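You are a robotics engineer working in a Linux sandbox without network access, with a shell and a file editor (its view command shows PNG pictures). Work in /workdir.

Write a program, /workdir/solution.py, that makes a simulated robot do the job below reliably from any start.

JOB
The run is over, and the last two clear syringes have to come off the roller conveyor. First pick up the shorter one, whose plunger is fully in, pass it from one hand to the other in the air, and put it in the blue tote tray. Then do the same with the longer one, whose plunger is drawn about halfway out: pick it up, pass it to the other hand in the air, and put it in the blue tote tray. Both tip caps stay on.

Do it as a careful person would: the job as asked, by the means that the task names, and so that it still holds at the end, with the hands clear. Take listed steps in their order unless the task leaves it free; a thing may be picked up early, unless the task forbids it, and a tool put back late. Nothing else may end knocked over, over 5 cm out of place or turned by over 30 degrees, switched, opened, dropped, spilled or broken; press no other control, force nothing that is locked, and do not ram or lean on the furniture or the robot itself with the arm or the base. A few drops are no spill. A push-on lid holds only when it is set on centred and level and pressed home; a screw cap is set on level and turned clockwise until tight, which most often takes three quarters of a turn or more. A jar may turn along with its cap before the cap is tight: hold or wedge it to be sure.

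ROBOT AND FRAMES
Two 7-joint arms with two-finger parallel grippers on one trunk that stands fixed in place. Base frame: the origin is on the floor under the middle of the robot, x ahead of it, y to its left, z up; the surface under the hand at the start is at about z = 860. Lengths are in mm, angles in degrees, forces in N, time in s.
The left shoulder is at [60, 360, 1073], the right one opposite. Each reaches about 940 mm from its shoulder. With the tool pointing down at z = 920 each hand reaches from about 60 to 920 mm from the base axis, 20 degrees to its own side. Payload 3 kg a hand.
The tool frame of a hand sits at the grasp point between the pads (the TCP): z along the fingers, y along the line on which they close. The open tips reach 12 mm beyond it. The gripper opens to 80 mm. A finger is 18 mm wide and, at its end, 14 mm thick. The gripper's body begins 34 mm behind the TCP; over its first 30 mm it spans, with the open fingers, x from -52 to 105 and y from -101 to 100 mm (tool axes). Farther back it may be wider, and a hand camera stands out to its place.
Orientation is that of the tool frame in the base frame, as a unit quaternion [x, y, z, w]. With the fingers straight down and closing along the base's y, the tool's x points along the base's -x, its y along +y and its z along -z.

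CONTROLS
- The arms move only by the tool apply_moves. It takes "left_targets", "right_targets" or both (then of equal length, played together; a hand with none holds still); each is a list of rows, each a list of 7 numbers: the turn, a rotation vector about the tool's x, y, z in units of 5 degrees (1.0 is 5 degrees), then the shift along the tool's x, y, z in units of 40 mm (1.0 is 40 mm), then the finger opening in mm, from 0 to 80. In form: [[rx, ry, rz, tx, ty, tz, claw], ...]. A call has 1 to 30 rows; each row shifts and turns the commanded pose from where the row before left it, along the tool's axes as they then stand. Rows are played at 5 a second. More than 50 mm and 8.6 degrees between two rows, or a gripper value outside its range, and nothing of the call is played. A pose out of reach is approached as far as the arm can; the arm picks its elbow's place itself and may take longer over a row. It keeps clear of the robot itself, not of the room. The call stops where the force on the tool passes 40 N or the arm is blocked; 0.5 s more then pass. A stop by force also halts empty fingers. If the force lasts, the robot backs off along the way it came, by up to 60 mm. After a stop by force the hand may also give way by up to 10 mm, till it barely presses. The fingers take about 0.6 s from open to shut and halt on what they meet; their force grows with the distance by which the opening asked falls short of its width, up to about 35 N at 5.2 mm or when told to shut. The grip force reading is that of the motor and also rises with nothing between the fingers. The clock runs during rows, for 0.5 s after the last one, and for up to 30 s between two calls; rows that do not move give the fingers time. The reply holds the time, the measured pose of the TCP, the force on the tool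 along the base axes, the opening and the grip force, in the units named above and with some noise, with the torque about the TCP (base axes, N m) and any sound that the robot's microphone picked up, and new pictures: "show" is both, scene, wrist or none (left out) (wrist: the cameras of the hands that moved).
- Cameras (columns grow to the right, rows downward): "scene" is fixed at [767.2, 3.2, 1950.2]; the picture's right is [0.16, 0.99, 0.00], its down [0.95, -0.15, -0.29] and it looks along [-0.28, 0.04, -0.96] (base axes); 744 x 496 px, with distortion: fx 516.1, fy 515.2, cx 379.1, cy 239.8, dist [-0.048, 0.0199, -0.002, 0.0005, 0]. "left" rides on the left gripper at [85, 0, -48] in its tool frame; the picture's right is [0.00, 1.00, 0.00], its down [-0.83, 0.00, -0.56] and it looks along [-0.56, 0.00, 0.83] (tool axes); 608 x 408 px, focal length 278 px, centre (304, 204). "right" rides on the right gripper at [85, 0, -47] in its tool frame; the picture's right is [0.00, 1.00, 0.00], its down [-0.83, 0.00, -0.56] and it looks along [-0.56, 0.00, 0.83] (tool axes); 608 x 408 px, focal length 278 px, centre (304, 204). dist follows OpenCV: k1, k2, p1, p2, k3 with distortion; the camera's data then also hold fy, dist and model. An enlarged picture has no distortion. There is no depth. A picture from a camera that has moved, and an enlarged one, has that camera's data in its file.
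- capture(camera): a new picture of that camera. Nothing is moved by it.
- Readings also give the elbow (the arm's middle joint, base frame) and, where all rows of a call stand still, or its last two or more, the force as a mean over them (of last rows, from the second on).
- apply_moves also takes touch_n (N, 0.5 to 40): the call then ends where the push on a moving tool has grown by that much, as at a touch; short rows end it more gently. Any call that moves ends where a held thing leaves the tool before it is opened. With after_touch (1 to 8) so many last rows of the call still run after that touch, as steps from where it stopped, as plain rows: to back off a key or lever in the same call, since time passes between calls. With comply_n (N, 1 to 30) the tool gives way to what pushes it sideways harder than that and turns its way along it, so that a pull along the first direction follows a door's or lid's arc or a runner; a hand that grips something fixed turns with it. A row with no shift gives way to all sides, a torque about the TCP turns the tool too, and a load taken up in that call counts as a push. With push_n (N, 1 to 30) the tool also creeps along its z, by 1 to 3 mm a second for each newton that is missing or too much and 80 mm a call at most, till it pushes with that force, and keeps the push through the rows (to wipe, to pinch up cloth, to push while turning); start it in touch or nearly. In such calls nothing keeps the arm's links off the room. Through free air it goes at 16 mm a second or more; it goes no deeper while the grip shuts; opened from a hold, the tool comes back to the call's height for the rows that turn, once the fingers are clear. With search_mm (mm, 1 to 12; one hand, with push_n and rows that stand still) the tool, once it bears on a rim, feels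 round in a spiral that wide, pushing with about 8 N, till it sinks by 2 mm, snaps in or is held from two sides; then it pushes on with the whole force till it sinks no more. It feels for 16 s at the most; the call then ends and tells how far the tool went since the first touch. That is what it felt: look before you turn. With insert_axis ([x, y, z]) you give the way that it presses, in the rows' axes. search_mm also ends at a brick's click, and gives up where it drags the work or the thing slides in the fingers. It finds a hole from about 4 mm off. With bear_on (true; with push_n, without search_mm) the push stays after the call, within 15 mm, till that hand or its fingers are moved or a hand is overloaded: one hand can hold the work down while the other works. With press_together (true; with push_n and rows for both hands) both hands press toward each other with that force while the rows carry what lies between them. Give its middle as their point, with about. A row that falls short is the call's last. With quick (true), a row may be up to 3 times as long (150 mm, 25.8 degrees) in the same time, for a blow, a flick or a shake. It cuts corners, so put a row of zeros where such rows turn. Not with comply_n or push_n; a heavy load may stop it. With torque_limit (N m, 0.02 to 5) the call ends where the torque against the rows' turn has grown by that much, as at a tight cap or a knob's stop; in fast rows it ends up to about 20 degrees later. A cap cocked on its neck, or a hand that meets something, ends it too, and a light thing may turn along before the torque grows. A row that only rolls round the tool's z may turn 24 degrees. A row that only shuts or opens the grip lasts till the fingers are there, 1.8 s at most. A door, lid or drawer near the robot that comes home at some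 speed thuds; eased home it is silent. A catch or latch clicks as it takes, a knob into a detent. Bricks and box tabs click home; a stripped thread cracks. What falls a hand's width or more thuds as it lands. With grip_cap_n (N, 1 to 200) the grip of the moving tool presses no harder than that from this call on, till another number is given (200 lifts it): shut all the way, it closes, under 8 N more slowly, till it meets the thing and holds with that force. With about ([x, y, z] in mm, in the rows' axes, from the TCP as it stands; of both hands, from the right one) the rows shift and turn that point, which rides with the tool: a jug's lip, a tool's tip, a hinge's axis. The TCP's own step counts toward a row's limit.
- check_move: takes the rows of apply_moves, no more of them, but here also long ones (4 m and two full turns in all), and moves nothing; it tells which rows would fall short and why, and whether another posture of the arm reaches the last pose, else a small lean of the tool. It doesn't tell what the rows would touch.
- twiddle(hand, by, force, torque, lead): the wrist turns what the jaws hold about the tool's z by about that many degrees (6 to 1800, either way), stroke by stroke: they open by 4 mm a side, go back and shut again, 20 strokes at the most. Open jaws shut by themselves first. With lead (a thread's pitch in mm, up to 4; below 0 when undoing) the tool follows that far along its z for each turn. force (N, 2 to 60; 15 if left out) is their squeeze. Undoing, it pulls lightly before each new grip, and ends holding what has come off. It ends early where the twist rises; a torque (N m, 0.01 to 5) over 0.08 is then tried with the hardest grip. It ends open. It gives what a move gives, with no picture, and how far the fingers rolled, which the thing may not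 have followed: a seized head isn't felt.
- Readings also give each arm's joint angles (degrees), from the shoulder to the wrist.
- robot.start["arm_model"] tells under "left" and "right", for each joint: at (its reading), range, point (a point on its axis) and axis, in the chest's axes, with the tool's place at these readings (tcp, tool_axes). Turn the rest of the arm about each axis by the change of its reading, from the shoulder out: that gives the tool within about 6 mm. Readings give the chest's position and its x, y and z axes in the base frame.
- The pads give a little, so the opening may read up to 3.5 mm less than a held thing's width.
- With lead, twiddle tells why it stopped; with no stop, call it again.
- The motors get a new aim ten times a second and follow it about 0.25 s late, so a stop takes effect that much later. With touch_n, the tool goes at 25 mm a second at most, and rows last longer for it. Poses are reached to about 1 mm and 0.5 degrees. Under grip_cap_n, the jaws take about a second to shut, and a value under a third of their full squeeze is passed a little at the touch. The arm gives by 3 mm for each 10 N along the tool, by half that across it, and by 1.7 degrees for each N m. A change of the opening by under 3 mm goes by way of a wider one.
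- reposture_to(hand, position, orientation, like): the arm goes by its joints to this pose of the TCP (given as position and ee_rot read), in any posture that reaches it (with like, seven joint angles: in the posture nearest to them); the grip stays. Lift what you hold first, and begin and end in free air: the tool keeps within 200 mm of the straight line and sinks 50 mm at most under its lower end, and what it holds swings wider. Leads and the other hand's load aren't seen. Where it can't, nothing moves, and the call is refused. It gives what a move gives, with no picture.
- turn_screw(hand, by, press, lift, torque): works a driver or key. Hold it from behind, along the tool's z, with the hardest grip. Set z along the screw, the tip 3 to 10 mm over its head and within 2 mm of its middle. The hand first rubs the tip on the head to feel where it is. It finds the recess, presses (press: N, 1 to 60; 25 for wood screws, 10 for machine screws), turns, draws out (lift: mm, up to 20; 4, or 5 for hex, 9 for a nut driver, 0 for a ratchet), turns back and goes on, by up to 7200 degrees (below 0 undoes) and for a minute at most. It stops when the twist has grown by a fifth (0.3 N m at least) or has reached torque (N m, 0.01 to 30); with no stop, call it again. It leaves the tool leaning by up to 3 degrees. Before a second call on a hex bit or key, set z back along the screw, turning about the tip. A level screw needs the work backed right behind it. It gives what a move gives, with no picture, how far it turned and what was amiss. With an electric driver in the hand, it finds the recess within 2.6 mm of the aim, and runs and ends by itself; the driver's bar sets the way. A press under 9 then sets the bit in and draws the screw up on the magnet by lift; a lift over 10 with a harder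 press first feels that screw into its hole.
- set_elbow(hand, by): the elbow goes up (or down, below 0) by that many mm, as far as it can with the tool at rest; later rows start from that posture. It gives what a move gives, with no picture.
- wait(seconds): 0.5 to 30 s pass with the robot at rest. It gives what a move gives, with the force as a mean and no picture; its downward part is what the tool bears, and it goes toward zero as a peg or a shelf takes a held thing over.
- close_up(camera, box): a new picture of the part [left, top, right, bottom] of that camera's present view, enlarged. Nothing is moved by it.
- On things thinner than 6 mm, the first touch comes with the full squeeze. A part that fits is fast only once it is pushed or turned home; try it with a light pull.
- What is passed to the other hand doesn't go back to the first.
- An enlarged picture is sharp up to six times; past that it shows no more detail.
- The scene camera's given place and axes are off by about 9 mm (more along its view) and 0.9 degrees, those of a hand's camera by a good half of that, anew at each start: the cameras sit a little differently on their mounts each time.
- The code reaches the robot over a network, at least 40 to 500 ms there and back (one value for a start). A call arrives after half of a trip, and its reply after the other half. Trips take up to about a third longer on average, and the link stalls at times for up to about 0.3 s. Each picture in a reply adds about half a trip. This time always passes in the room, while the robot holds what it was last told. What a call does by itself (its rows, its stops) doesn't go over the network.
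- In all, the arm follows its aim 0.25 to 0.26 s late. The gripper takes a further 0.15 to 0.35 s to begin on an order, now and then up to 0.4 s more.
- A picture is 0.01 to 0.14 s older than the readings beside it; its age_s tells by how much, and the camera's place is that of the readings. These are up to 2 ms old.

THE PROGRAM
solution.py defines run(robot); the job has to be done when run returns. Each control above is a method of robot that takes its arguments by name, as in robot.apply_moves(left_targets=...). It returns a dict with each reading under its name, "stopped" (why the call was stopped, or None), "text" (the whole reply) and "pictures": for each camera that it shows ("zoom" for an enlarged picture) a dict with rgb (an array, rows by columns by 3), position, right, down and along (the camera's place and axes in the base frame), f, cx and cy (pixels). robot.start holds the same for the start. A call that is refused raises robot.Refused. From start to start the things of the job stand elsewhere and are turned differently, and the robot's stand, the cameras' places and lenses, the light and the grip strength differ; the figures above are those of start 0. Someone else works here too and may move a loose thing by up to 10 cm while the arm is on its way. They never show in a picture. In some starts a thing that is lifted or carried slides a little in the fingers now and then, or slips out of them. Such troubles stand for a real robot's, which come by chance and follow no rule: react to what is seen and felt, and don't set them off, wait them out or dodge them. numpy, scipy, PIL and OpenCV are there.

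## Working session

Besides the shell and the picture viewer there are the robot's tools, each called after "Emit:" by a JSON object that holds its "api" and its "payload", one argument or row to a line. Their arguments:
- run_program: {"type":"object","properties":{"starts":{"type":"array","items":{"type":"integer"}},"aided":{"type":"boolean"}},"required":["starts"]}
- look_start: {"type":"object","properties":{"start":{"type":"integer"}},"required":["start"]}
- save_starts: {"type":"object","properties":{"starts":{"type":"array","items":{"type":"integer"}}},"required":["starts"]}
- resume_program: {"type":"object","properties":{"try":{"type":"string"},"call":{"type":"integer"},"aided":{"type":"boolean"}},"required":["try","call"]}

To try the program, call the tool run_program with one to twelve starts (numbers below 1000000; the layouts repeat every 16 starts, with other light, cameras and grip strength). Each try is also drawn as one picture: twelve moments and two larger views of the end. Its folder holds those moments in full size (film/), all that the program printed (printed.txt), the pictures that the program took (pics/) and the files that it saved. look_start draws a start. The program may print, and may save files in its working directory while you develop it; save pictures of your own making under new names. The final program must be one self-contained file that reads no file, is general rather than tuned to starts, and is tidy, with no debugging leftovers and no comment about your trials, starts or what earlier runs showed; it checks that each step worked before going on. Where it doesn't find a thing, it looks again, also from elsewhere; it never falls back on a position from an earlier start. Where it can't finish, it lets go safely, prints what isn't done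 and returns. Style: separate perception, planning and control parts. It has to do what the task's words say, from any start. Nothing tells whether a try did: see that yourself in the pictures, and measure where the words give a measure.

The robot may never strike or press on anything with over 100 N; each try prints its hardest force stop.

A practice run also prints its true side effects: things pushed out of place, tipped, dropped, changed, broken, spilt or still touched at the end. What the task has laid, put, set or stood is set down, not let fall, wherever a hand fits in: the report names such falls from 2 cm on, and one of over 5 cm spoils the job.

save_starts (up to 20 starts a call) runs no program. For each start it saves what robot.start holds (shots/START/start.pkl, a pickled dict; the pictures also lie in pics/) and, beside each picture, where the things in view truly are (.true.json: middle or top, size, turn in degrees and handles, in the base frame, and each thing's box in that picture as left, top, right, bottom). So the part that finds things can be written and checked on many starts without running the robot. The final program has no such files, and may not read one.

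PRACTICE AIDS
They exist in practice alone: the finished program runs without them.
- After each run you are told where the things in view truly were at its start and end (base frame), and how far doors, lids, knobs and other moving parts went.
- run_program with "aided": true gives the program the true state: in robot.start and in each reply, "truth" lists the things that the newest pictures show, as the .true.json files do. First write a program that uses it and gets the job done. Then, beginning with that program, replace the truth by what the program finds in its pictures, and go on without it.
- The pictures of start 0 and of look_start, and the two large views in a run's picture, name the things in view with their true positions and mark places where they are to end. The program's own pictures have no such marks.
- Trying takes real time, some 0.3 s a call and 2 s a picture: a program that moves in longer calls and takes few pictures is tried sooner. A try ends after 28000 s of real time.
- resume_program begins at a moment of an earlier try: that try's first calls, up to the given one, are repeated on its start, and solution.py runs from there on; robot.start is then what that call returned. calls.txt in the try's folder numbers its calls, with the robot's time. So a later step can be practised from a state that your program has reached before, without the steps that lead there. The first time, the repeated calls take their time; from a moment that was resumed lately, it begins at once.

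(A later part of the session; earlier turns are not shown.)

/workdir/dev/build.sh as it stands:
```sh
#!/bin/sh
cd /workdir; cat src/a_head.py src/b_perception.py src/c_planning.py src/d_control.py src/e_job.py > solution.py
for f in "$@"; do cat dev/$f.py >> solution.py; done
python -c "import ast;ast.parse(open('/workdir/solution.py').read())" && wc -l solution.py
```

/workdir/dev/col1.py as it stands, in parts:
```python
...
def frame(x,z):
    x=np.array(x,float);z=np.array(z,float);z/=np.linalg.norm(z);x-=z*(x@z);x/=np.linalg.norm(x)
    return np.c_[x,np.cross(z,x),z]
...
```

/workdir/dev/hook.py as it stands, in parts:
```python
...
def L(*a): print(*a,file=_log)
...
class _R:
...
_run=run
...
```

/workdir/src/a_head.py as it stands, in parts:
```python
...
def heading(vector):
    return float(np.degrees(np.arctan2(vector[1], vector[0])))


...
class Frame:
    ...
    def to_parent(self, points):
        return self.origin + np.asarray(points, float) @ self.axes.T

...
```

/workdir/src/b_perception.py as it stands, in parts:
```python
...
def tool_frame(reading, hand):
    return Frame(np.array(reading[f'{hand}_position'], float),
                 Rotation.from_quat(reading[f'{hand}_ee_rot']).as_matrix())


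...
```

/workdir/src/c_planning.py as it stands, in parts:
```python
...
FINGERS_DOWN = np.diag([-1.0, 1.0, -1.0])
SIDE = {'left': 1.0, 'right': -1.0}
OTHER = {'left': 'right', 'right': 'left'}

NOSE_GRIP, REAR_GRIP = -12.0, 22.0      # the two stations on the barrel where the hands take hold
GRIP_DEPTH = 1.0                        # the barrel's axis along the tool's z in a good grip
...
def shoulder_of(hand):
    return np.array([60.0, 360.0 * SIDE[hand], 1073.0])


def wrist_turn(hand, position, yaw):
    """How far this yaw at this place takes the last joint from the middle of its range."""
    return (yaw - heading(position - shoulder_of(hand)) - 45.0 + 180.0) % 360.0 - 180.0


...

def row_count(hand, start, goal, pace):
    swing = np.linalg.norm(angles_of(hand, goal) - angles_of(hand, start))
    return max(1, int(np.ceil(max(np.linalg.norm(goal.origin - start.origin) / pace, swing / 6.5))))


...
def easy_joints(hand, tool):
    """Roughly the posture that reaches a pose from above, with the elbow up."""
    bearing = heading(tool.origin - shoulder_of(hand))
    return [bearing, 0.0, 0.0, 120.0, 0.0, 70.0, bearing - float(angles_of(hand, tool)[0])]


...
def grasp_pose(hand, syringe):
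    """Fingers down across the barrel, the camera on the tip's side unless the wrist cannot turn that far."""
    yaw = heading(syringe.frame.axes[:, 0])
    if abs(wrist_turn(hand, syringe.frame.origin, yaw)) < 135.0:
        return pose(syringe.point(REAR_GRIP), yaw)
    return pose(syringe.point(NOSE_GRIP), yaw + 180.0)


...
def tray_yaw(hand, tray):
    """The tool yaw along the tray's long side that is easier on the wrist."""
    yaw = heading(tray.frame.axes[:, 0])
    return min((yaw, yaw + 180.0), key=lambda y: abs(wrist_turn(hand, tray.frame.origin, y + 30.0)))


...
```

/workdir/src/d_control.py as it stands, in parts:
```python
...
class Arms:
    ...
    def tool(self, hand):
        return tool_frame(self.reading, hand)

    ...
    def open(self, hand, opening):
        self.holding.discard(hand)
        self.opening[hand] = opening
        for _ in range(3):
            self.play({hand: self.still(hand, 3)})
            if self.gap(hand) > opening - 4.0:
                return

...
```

```bash
cd /workdir; python - <<'E'
p='src/c_planning.py'; s=open(p).read()
old=s[s.index('def wrist_turn'):s.index('def row_count')]
new='''def bearing_of(hand, position):
    return heading(position - shoulder_of(hand))


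def wrist_angle(hand, position, yaw):
    """The last joint's angle for this yaw at this place, with the elbow up."""
    return (SIDE[hand] * (yaw - bearing_of(hand, position)) - WRIST_MIDDLE + 180.0) % 360.0 - 180.0 + WRIST_MIDDLE


def angles_of(hand, tool):
    """Yaw, roll and pitch of a tool pose, with the yaw counted so that it does not jump within the wrist's range."""
    yaw, pitch, roll = Rotation.from_matrix(tool.axes @ FINGERS_DOWN).as_euler('ZYX', degrees=True)
    return np.array([bearing_of(hand, tool.origin) + SIDE[hand] * wrist_angle(hand, tool.origin, yaw), roll, pitch])


'''
s=s.replace(old,new)
s=s.replace('''    bearing = heading(tool.origin - shoulder_of(hand))
    return [bearing, 0.0, 0.0, 120.0, 0.0, 70.0, bearing - float(angles_of(hand, tool)[0])]''','''    wrist = wrist_angle(hand, tool.origin, float(angles_of(hand, tool)[0]))
    return [-SIDE[hand] * bearing_of(hand, tool.origin), 0.0, 0.0, 120.0, 0.0, 70.0, wrist]''')
s=s.replace("if abs(wrist_turn(hand, syringe.frame.origin, yaw)) < 135.0:","if abs(wrist_angle(hand, syringe.frame.origin, yaw) - WRIST_MIDDLE) < WRIST_SWING:")
s=s.replace("abs(wrist_turn(hand, tray.frame.origin, y + 30.0))","abs(wrist_angle(hand, tray.frame.origin, y))")
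s=s.replace("OTHER = {'left': 'right', 'right': 'left'}\n","OTHER = {'left': 'right', 'right': 'left'}\nWRIST_MIDDLE, WRIST_SWING = -45.0, 135.0\n")
open(p,'w').write(s)
E
grep -n wrist_turn src/*; cat > dev/drop.py <<'E'


# dev: injected drops
_LAY={(384,441):0,(417,414):1,(532,239):2,(585,205):3,(359,532):4,(420,385):5,(332,-46):6,(562,361):7,(576,183):8,(478,321):9,(477,450):10,(410,533):11,(339,392):12,(516,201):13,(351,486):14,(443,497):15}
# layout: (phase, which entry into the phase, which long closed call, fraction)
_PLAN={0:('carry_to_tray',1,-1,0.35),1:('carry_to_tray',1,-1,0.6),2:('pick_up',1,-1,0.5),3:('pass_over',2,1,0.5),4:('pass_over',1,1,0.95),5:('lay_down',2,1,0.3),
       6:('carry_to_tray',2,-1,0.3),7:('carry_to_tray',2,1,0.5),8:('lay_down',1,1,0.9),9:('carry_to_tray',2,-1,0.15),10:('pick_up',2,-1,0.8),11:('carry_to_tray',2,-1,0.8),
       12:('lay_down',2,2,0.5),13:('pass_over',1,1,0.3),14:('carry_to_tray',1,-1,0.45),15:('lay_down',1,1,0.1)}
_st={'phase':None,'count':{},'n':0,'done':False}
def _p(name):
    f=getattr(Job,name)
    def g(s,*a,**k):
        _st['phase']=name; _st['count'][name]=_st['count'].get(name,0)+1; _st['n']=0
        try: return f(s,*a,**k)
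        finally: _st['phase']=None
    setattr(Job,name,g)
for _k in ('pick_up','carry_to_tray','pass_over','lay_down'): _p(_k)
class _D:
    def __init__(s,r):
        s._r=r; s.start=r.start; s.Refused=r.Refused
        p=np.array(r.start['left_position'][:2]); s.plan=_PLAN[_LAY[min(_LAY,key=lambda k:np.linalg.norm(p-k))]]
    def __getattr__(s,k): return getattr(s._r,k)
    def apply_moves(s,**kw):
        ph,cnt,nth,fr=s.plan
        keys=[k for k in kw if k.endswith('targets')]
        if not _st['done'] and _st['phase']==ph and _st['count'][ph]==cnt and len(keys)==1:
            rows=kw[keys[0]]; R=np.array(rows); d=R[:,3:6].sum(0)*40
            if rows[0][6]==0 and len(rows)>=4 and np.linalg.norm(d)>50:
                _st['n']+=1
                last=(ph=='pick_up') or (ph=='carry_to_tray' and s.away(d,keys[0]))
                if _st['n']==nth or (nth<0 and last):
                    _st['done']=True; k=max(int(len(rows)*fr)-2,0)
                    new=rows[:k]+[r[:6]+[30.0] for r in rows[k:k+4]]
                    s._r.apply_moves(**{keys[0]:new})
                    r=dict(s._r.apply_moves(**{keys[0]:[[0.0]*7]*4})); r['stopped']='stopped in row 1: the held thing left the tool'
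                    L('DROP',s.plan); return r
        s.last=s._r.apply_moves(**kw); return s.last
    def away(s,d,key):
        v=tool_frame(s.last,key[:-8]); end=v.to_parent(d); return 425<end[0]<605 and abs(end[1])<205 and np.linalg.norm(d)>200
def run(robot): _run(_R(_D(robot)))
E
dev/build.sh hook drop
```

```text
1186 solution.py
```

Emit:
{"api": "run_program", "payload": {
  "starts": [0,1,2,3,4,5,6,7],
  "aided": true
}}

```text
start 0: the program ran to its end; ended at 193 s after 77 calls; force stops 0; side effects: none; picture: runs/014_start0/film.png
truly, at the start (base frame, mm): syringe middle [735.0, -281.0, 890.0], turned 45.0 degrees; blue tote tray middle [479.0, 257.0, 883.0], turned 58.0 degrees; syringe middle [623.0, -394.0, 890.0], turned -135.0 degrees; batch card middle [658.0, 162.0, 860.0], turned 139.0 degrees; tip cap middle [688.0, -234.0, 891.0], turned 45.0 degrees; conveyor emergency stop middle [786.0, 232.0, 951.0], slid to 0.0 (shut 0.0, open 8.0); speed dial middle [844.0, 193.0, 933.0], turned to 50.0 degrees (shut 0.0, open 100.0); syringe plunger middle [750.0, -296.0, 890.0], slid to -0.0 (shut 0.0, open 66.0); tip cap middle [577.0, -347.0, 890.0], turned -135.0 degrees
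truly, at the end (base frame, mm): syringe middle [471.0, 230.0, 875.0], turned -121.0 degrees; blue tote tray middle [479.0, 257.0, 883.0], turned 58.0 degrees; syringe middle [487.0, 291.0, 875.0], turned 58.0 degrees; tip cap middle [431.0, 325.0, 872.0], turned 57.0 degrees; roller chain middle [606.0, -399.0, 879.0], slid to -0.0 (shut -4.0, open 36.0); tip cap middle [416.0, 265.0, 872.0], turned -121.0 degrees; syringe plunger middle [535.0, 262.0, 878.0], slid to 35.0 (shut 0.0, open 66.0); syringe plunger middle [489.0, 219.0, 876.0], slid to 0.0 (shut 0.0, open 66.0)
truly, parts that move: conveyor emergency stop slides from 0 (shut) to 8 (open) mm: 0 at the start, 0 to 0 on the way, 0 at the end; speed dial turns from 0 (shut) to 100 (open) degrees: 50 at the start, 50 to 50 on the way, 50 at the end; syringe plunger slides from 0 (shut) to 66 (open) mm: -0 at the start, -0 to 35 on the way, 0 at the end; roller chain slides from -4 (shut) to 36 (open) mm: -0 at the start, -0 to -0 on the way, -0 at the end; conveyor start button slides from 0 (shut) to 4 (open) mm: -0 at the start, -0 to -0 on the way, -0 at the end; conveyor stop button slides from 0 (shut) to 4 (open) mm: -0 at the start, -0 to -0 on the way, -0 at the end; jog button slides from 0 (shut) to 4 (open) mm: -0 at the start, -0 to -0 on the way, -0 at the end; line main switch turns from 0 (shut) to 90 (open) degrees: 90 at the start, 90 to 90 on the way, 90 at the end
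The shorter syringe is in the tray.
The longer syringe is in the tray.

start 1: the program ran to its end; ended at 196 s after 78 calls; force stops 0; side effects: none; picture: runs/014_start1/film.png
truly, at the start (base frame, mm): syringe middle [664.0, -351.0, 890.0], turned 45.0 degrees; blue tote tray middle [363.0, 136.0, 883.0], turned -60.0 degrees; syringe middle [553.0, -465.0, 890.0], turned -135.0 degrees; conveyor emergency stop middle [716.0, 161.0, 951.0], slid to 0.0 (shut 0.0, open 8.0); kitchen scale tare button middle [662.0, 414.0, 879.0], slid to -0.0 (shut 0.0, open 2.0); kitchen scale middle [640.0, 315.0, 869.0], turned 135.0 degrees; speed dial middle [773.0, 122.0, 933.0], turned to 50.0 degrees (shut 0.0, open 100.0); batch card middle [575.0, 104.0, 860.0], turned 139.0 degrees; tip cap middle [617.0, -305.0, 891.0], turned 45.0 degrees; line main switch middle [781.0, 226.0, 932.0], turned to 90.0 degrees (shut 0.0, open 90.0); counter zero button middle [822.0, 194.0, 929.0], slid to -0.0 (shut 0.0, open 4.0); jog button middle [851.0, 164.0, 929.0], slid to -0.0 (shut 0.0, open 4.0); conveyor stop button middle [881.0, 134.0, 929.0], slid to -0.0 (shut 0.0, open 4.0); conveyor start button middle [911.0, 105.0, 929.0], slid to -0.0 (shut 0.0, open 4.0)
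truly, at the end (base frame, mm): syringe middle [386.0, 113.0, 875.0], turned -58.0 degrees; blue tote tray middle [363.0, 136.0, 883.0], turned -60.0 degrees; syringe middle [346.0, 149.0, 875.0], turned 117.0 degrees; roller chain middle [535.0, -470.0, 879.0], slid to 0.0 (shut -4.0, open 36.0); kitchen scale tare button middle [662.0, 414.0, 879.0], slid to -0.0 (shut 0.0, open 2.0); kitchen scale middle [640.0, 315.0, 869.0], turned 135.0 degrees
truly, parts that move: conveyor emergency stop slides from 0 (shut) to 8 (open) mm: 0 at the start, 0 to 0 on the way, 0 at the end; kitchen scale tare button slides from 0 (shut) to 2 (open) mm: -0 at the start, -0 to -0 on the way, -0 at the end; speed dial turns from 0 (shut) to 100 (open) degrees: 50 at the start, 50 to 50 on the way, 50 at the end; line main switch turns from 0 (shut) to 90 (open) degrees: 90 at the start, 90 to 90 on the way, 90 at the end; counter zero button slides from 0 (shut) to 4 (open) mm: -0 at the start, -0 to -0 on the way, -0 at the end; jog button slides from 0 (shut) to 4 (open) mm: -0 at the start, -0 to -0 on the way, -0 at the end; conveyor stop button slides from 0 (shut) to 4 (open) mm: -0 at the start, -0 to -0 on the way, -0 at the end; conveyor start button slides from 0 (shut) to 4 (open) mm: -0 at the start, -0 to -0 on the way, -0 at the end
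The shorter syringe is in the tray.
The longer syringe is in the tray.

start 2: the program ran to its end; ended at 230 s after 93 calls; force stops 0; side effects: none; picture: runs/014_start2/film.png
truly, at the start (base frame, mm): syringe middle [699.0, -387.0, 890.0], turned 45.0 degrees; blue tote tray middle [496.0, 27.0, 882.0], turned -162.0 degrees; syringe middle [588.0, -500.0, 890.0], turned -135.0 degrees; tip cap middle [653.0, -340.0, 891.0], turned 45.0 degrees; syringe plunger middle [714.0, -402.0, 890.0], slid to -0.0 (shut 0.0, open 66.0); tip cap middle [541.0, -453.0, 890.0], turned -135.0 degrees; roller chain middle [571.0, -505.0, 879.0], slid to -0.0 (shut -4.0, open 36.0); syringe plunger middle [628.0, -540.0, 890.0], slid to 35.0 (shut 0.0, open 66.0); conveyor emergency stop middle [751.0, 126.0, 951.0], slid to 0.0 (shut 0.0, open 8.0); kitchen scale middle [675.0, 279.0, 869.0], turned 135.0 degrees; batch card middle [728.0, -49.0, 860.0], turned 139.0 degrees; kitchen scale tare button middle [697.0, 379.0, 879.0], slid to -0.0 (shut 0.0, open 2.0); line main switch middle [816.0, 191.0, 932.0], turned to 90.0 degrees (shut 0.0, open 90.0); speed dial middle [808.0, 87.0, 933.0], turned to 50.0 degrees (shut 0.0, open 100.0); counter zero button middle [857.0, 158.0, 929.0], slid to -0.0 (shut 0.0, open 4.0); syringe tray middle [940.0, -438.0, 870.0], turned 132.0 degrees
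truly, at the end (base frame, mm): syringe middle [478.0, 15.0, 875.0], turned -158.0 degrees; blue tote tray middle [496.0, 27.0, 882.0], turned -162.0 degrees; syringe middle [525.0, 57.0, 875.0], turned 17.0 degrees; roller chain middle [571.0, -505.0, 879.0], slid to -0.0 (shut -4.0, open 36.0); kitchen scale tare button middle [697.0, 379.0, 879.0], slid to -0.0 (shut 0.0, open 2.0)
truly, parts that move: syringe plunger slides from 0 (shut) to 66 (open) mm: -0 at the start, -0 to 35 on the way, 0 at the end; roller chain slides from -4 (shut) to 36 (open) mm: -0 at the start, -0 to -0 on the way, -0 at the end; conveyor emergency stop slides from 0 (shut) to 8 (open) mm: 0 at the start, 0 to 0 on the way, 0 at the end; kitchen scale tare button slides from 0 (shut) to 2 (open) mm: -0 at the start, -0 to -0 on the way, -0 at the end; line main switch turns from 0 (shut) to 90 (open) degrees: 90 at the start, 90 to 90 on the way, 90 at the end; speed dial turns from 0 (shut) to 100 (open) degrees: 50 at the start, 50 to 50 on the way, 50 at the end; counter zero button slides from 0 (shut) to 4 (open) mm: -0 at the start, -0 to -0 on the way, -0 at the end; conveyor start button slides from 0 (shut) to 4 (open) mm: -0 at the start, -0 to -0 on the way, -0 at the end
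The shorter syringe: it slipped out of the right hand; trying again.
The shorter syringe is in the tray.
The longer syringe is in the tray.

start 3: the program ran to its end; ended at 390 s after 122 calls; force stops 0; side effects: none; picture: runs/014_start3/film.png
truly, at the start (base frame, mm): syringe middle [699.0, -387.0, 890.0], turned 45.0 degrees; blue tote tray middle [520.0, -18.0, 883.0], turned -38.0 degrees; syringe middle [588.0, -500.0, 890.0], turned -135.0 degrees; tip cap middle [653.0, -340.0, 891.0], turned 45.0 degrees; conveyor emergency stop middle [751.0, 126.0, 951.0], slid to 0.0 (shut 0.0, open 8.0); kitchen scale middle [675.0, 279.0, 869.0], turned 135.0 degrees; tip cap middle [541.0, -453.0, 890.0], turned -135.0 degrees; syringe plunger middle [714.0, -402.0, 890.0], slid to -0.0 (shut 0.0, open 66.0); line main switch middle [816.0, 191.0, 932.0], turned to 90.0 degrees (shut 0.0, open 90.0); speed dial middle [808.0, 87.0, 933.0], turned to 50.0 degrees (shut 0.0, open 100.0); kitchen scale tare button middle [697.0, 379.0, 879.0], slid to -0.0 (shut 0.0, open 2.0); roller chain middle [571.0, -505.0, 879.0], slid to -0.0 (shut -4.0, open 36.0); counter zero button middle [857.0, 158.0, 929.0], slid to -0.0 (shut 0.0, open 4.0); batch card middle [711.0, 11.0, 860.0], turned 139.0 degrees; syringe plunger middle [628.0, -540.0, 890.0], slid to 35.0 (shut 0.0, open 66.0); jog button middle [887.0, 129.0, 929.0], slid to -0.0 (shut 0.0, open 4.0)
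truly, at the end (base frame, mm): syringe middle [489.0, -8.0, 875.0], turned 144.0 degrees; blue tote tray middle [520.0, -18.0, 883.0], turned -38.0 degrees; syringe middle [510.0, -19.0, 890.0], turned 100.0 degrees; roller chain middle [571.0, -505.0, 879.0], slid to -0.0 (shut -4.0, open 36.0); kitchen scale tare button middle [697.0, 379.0, 879.0], slid to -0.0 (shut 0.0, open 2.0)
truly, parts that move: conveyor emergency stop slides from 0 (shut) to 8 (open) mm: 0 at the start, 0 to 0 on the way, 0 at the end; syringe plunger slides from 0 (shut) to 66 (open) mm: -0 at the start, -0 to 35 on the way, -0 at the end; line main switch turns from 0 (shut) to 90 (open) degrees: 90 at the start, 90 to 90 on the way, 90 at the end; speed dial turns from 0 (shut) to 100 (open) degrees: 50 at the start, 50 to 50 on the way, 50 at the end; kitchen scale tare button slides from 0 (shut) to 2 (open) mm: -0 at the start, -0 to -0 on the way, -0 at the end; roller chain slides from -4 (shut) to 36 (open) mm: -0 at the start, -0 to -0 on the way, -0 at the end; counter zero button slides from 0 (shut) to 4 (open) mm: -0 at the start, -0 to -0 on the way, -0 at the end; jog button slides from 0 (shut) to 4 (open) mm: -0 at the start, -0 to -0 on the way, -0 at the end
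The longer syringe: it slipped out of the right hand; trying again.
Stopped: it was not found within reach.
The shorter syringe is in the tray.
Not done: the longer syringe.

start 4: the program ran to its end; ended at 275 s after 69 calls; force stops 0; side effects: syringe on the floor; picture: runs/014_start4/film.png
truly, at the start (base frame, mm): syringe middle [699.0, -316.0, 890.0], turned 45.0 degrees; blue tote tray middle [354.0, 233.0, 882.0], turned -24.0 degrees; syringe middle [588.0, -429.0, 890.0], turned -135.0 degrees; batch card middle [574.0, 175.0, 860.0], turned 139.0 degrees; conveyor emergency stop middle [751.0, 197.0, 951.0], slid to 0.0 (shut 0.0, open 8.0); kitchen scale tare button middle [697.0, 450.0, 879.0], slid to -0.0 (shut 0.0, open 2.0); speed dial middle [808.0, 158.0, 933.0], turned to 50.0 degrees (shut 0.0, open 100.0); tip cap middle [653.0, -269.0, 891.0], turned 45.0 degrees
truly, at the end (base frame, mm): blue tote tray middle [354.0, 233.0, 882.0], turned -24.0 degrees; syringe middle [588.0, -429.0, 890.0], turned -135.0 degrees; tip cap middle [541.0, -383.0, 890.0], turned -135.0 degrees; roller chain middle [571.0, -434.0, 879.0], slid to -0.0 (shut -4.0, open 36.0); syringe plunger middle [628.0, -469.0, 890.0], slid to 35.0 (shut 0.0, open 66.0); kitchen scale tare button middle [697.0, 450.0, 879.0], slid to -0.0 (shut 0.0, open 2.0); kitchen scale middle [675.0, 350.0, 869.0], turned 135.0 degrees
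truly, parts that move: conveyor emergency stop slides from 0 (shut) to 8 (open) mm: 0 at the start, 0 to 0 on the way, 0 at the end; kitchen scale tare button slides from 0 (shut) to 2 (open) mm: -0 at the start, -0 to -0 on the way, -0 at the end; speed dial turns from 0 (shut) to 100 (open) degrees: 50 at the start, 50 to 50 on the way, 50 at the end; roller chain slides from -4 (shut) to 36 (open) mm: -0 at the start, -0 to -0 on the way, -0 at the end; syringe plunger slides from 0 (shut) to 66 (open) mm: 35 at the start, -0 to 35 on the way, 35 at the end; syringe box lid turns from 0 (shut) to 125 (open) degrees: 110.2 at the start, 110.2 to 110.2 on the way, 110.2 at the end; conveyor start button slides from 0 (shut) to 4 (open) mm: -0 at the start, -0 to -0 on the way, -0 at the end; line main switch turns from 0 (shut) to 90 (open) degrees: 90 at the start, 90 to 90 on the way, 90 at the end
The shorter syringe: it slipped out of the right hand; trying again.
Stopped: it was not found within reach.
Not done: the shorter syringe.
Not done: the longer syringe.

start 5: the program ran to its end; ended at 324 s after 138 calls; force stops 5, the hardest at 42 N; side effects: none; picture: runs/014_start5/film.png
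truly, at the start (base frame, mm): syringe middle [664.0, -281.0, 890.0], turned 45.0 degrees; blue tote tray middle [404.0, 181.0, 882.0], turned -99.0 degrees; syringe middle [553.0, -394.0, 890.0], turned -135.0 degrees; conveyor emergency stop middle [716.0, 232.0, 951.0], slid to 0.0 (shut 0.0, open 8.0); batch card middle [675.0, 117.0, 860.0], turned 139.0 degrees; tip cap middle [617.0, -234.0, 891.0], turned 45.0 degrees; kitchen scale middle [640.0, 385.0, 869.0], turned 135.0 degrees; speed dial middle [773.0, 193.0, 933.0], turned to 50.0 degrees (shut 0.0, open 100.0); kitchen scale tare button middle [662.0, 485.0, 879.0], slid to -0.0 (shut 0.0, open 2.0)
truly, at the end (base frame, mm): syringe middle [411.0, 116.0, 875.0], turned 74.0 degrees; blue tote tray middle [415.0, 183.0, 882.0], turned -98.0 degrees; syringe middle [378.0, 254.0, 875.0], turned 86.0 degrees; roller chain middle [535.0, -399.0, 879.0], slid to 0.0 (shut -4.0, open 36.0); syringe plunger middle [432.0, 251.0, 878.0], slid to 33.1 (shut 0.0, open 66.0); kitchen scale tare button middle [662.0, 485.0, 879.0], slid to -0.0 (shut 0.0, open 2.0); tip cap middle [312.0, 256.0, 872.0], turned 86.0 degrees; kitchen scale middle [640.0, 385.0, 869.0], turned 135.0 degrees
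truly, parts that move: conveyor emergency stop slides from 0 (shut) to 8 (open) mm: 0 at the start, 0 to 0 on the way, 0 at the end; speed dial turns from 0 (shut) to 100 (open) degrees: 50 at the start, 50 to 50 on the way, 50 at the end; kitchen scale tare button slides from 0 (shut) to 2 (open) mm: -0 at the start, -0 to -0 on the way, -0 at the end; roller chain slides from -4 (shut) to 36 (open) mm: -0 at the start, -0 to -0 on the way, 0 at the end; syringe plunger slides from 0 (shut) to 66 (open) mm: 35 at the start, -0 to 35 on the way, 33.1 at the end; conveyor start button slides from 0 (shut) to 4 (open) mm: -0 at the start, -0 to -0 on the way, -0 at the end; line main switch turns from 0 (shut) to 90 (open) degrees: 90 at the start, 90 to 90 on the way, 90 at the end; counter zero button slides from 0 (shut) to 4 (open) mm: -0 at the start, -0 to -0 on the way, -0 at the end
The longer syringe: it slipped out of the left hand; trying again.
The longer syringe: it was no longer where it had been seen; trying again.
The longer syringe: the left hand met something on its way; trying again.
The longer syringe: it was no longer where it had been seen; trying again.
The longer syringe: it was no longer where it had been seen; trying again.
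The longer syringe: it was no longer where it had been seen; trying again.
The longer syringe: it was no longer where it had been seen; trying again.
The longer syringe: it was no longer where it had been seen; trying again.
The longer syringe: the left hand met something on its way; trying again.
The longer syringe: the left hand met something on its way; trying again.
Stopped: too many tries failed.
The shorter syringe is in the tray.
Not done: the longer syringe.

start 6: the program ran to its end; ended at 187 s after 79 calls; force stops 0; side effects: none; picture: runs/014_start6/film.png
truly, at the start (base frame, mm): syringe middle [321.0, -668.0, 890.0], turned 0.0 degrees; blue tote tray middle [443.0, -262.0, 883.0], turned -119.0 degrees; syringe middle [163.0, -669.0, 890.0], turned -180.0 degrees; tip cap middle [321.0, -602.0, 891.0], turned 0.0 degrees; syringe plunger middle [321.0, -689.0, 890.0], slid to -0.0 (shut 0.0, open 66.0); tip cap middle [162.0, -603.0, 890.0], turned -180.0 degrees; batch card middle [580.0, -263.0, 860.0], turned 94.0 degrees; conveyor emergency stop middle [720.0, -342.0, 951.0], slid to 0.0 (shut 0.0, open 8.0); speed dial middle [733.0, -410.0, 933.0], turned to 50.0 degrees (shut 0.0, open 100.0); roller chain middle [147.0, -660.0, 879.0], slid to -0.0 (shut -4.0, open 36.0)
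truly, at the end (base frame, mm): syringe middle [438.0, -288.0, 875.0], turned -119.0 degrees; blue tote tray middle [443.0, -262.0, 883.0], turned -119.0 degrees; syringe middle [451.0, -230.0, 875.0], turned 60.0 degrees; syringe plunger middle [456.0, -299.0, 876.0], slid to -0.0 (shut 0.0, open 66.0); tip cap middle [381.0, -255.0, 872.0], turned -119.0 degrees; syringe plunger middle [500.0, -257.0, 878.0], slid to 35.0 (shut 0.0, open 66.0); conveyor emergency stop middle [720.0, -342.0, 951.0], slid to 0.0 (shut 0.0, open 8.0); speed dial middle [733.0, -410.0, 933.0], turned to 50.0 degrees (shut 0.0, open 100.0); roller chain middle [147.0, -660.0, 879.0], slid to -0.0 (shut -4.0, open 36.0); tip cap middle [393.0, -198.0, 872.0], turned 60.0 degrees; batch card middle [580.0, -263.0, 860.0], turned 94.0 degrees
truly, parts that move: syringe plunger slides from 0 (shut) to 66 (open) mm: -0 at the start, -0 to 35 on the way, 35 at the end; conveyor emergency stop slides from 0 (shut) to 8 (open) mm: 0 at the start, 0 to 0 on the way, 0 at the end; speed dial turns from 0 (shut) to 100 (open) degrees: 50 at the start, 50 to 50 on the way, 50 at the end; roller chain slides from -4 (shut) to 36 (open) mm: -0 at the start, -0 to -0 on the way, -0 at the end; syringe box lid turns from 0 (shut) to 125 (open) degrees: 110.2 at the start, 110.2 to 110.2 on the way, 110.2 at the end; line main switch turns from 0 (shut) to 90 (open) degrees: 90 at the start, 90 to 90 on the way, 90 at the end; counter zero button slides from 0 (shut) to 4 (open) mm: -0 at the start, -0 to -0 on the way, -0 at the end; kitchen scale tare button slides from 0 (shut) to 2 (open) mm: -0 at the start, -0 to -0 on the way, -0 at the end
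The shorter syringe is in the tray.
The longer syringe is in the tray.

start 7: the program ran to its end; ended at 252 s after 96 calls; force stops 0; side effects: none; picture: runs/014_start7/film.png
truly, at the start (base frame, mm): syringe middle [664.0, -281.0, 890.0], turned 45.0 degrees; blue tote tray middle [529.0, 78.0, 883.0], turned 39.0 degrees; syringe middle [553.0, -394.0, 890.0], turned -135.0 degrees; conveyor emergency stop middle [716.0, 232.0, 951.0], slid to 0.0 (shut 0.0, open 8.0); kitchen scale middle [640.0, 385.0, 869.0], turned 135.0 degrees; kitchen scale tare button middle [662.0, 485.0, 879.0], slid to -0.0 (shut 0.0, open 2.0); line main switch middle [781.0, 297.0, 932.0], turned to 90.0 degrees (shut 0.0, open 90.0); tip cap middle [617.0, -234.0, 891.0], turned 45.0 degrees; batch card middle [576.0, 174.0, 860.0], turned 139.0 degrees; speed dial middle [773.0, 193.0, 933.0], turned to 50.0 degrees (shut 0.0, open 100.0); counter zero button middle [822.0, 264.0, 929.0], slid to -0.0 (shut 0.0, open 4.0); tip cap middle [506.0, -347.0, 890.0], turned -135.0 degrees; syringe plunger middle [679.0, -296.0, 890.0], slid to -0.0 (shut 0.0, open 66.0); jog button middle [851.0, 235.0, 929.0], slid to -0.0 (shut 0.0, open 4.0); roller chain middle [535.0, -399.0, 879.0], slid to -0.0 (shut -4.0, open 36.0); conveyor stop button middle [881.0, 205.0, 929.0], slid to -0.0 (shut 0.0, open 4.0)
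truly, at the end (base frame, mm): syringe middle [517.0, 55.0, 875.0], turned -139.0 degrees; blue tote tray middle [529.0, 78.0, 883.0], turned 39.0 degrees; syringe middle [553.0, 107.0, 875.0], turned -146.0 degrees; roller chain middle [535.0, -399.0, 879.0], slid to -0.0 (shut -4.0, open 36.0); kitchen scale middle [640.0, 385.0, 869.0], turned 135.0 degrees
truly, parts that move: conveyor emergency stop slides from 0 (shut) to 8 (open) mm: 0 at the start, 0 to 0 on the way, 0 at the end; kitchen scale tare button slides from 0 (shut) to 2 (open) mm: -0 at the start, -0 to -0 on the way, -0 at the end; line main switch turns from 0 (shut) to 90 (open) degrees: 90 at the start, 90 to 90 on the way, 90 at the end; speed dial turns from 0 (shut) to 100 (open) degrees: 50 at the start, 50 to 50 on the way, 50 at the end; counter zero button slides from 0 (shut) to 4 (open) mm: -0 at the start, -0 to -0 on the way, -0 at the end; syringe plunger slides from 0 (shut) to 66 (open) mm: -0 at the start, -0 to 35 on the way, 0 at the end; jog button slides from 0 (shut) to 4 (open) mm: -0 at the start, -0 to -0 on the way, -0 at the end; roller chain slides from -4 (shut) to 36 (open) mm: -0 at the start, -0 to -0 on the way, -0 at the end
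The longer syringe: it slipped out of the right hand; trying again.
The shorter syringe is in the tray.
The longer syringe is in the tray.
```

```bash
cd /workdir; dev/build.sh hook
```

```text
1146 solution.py
```

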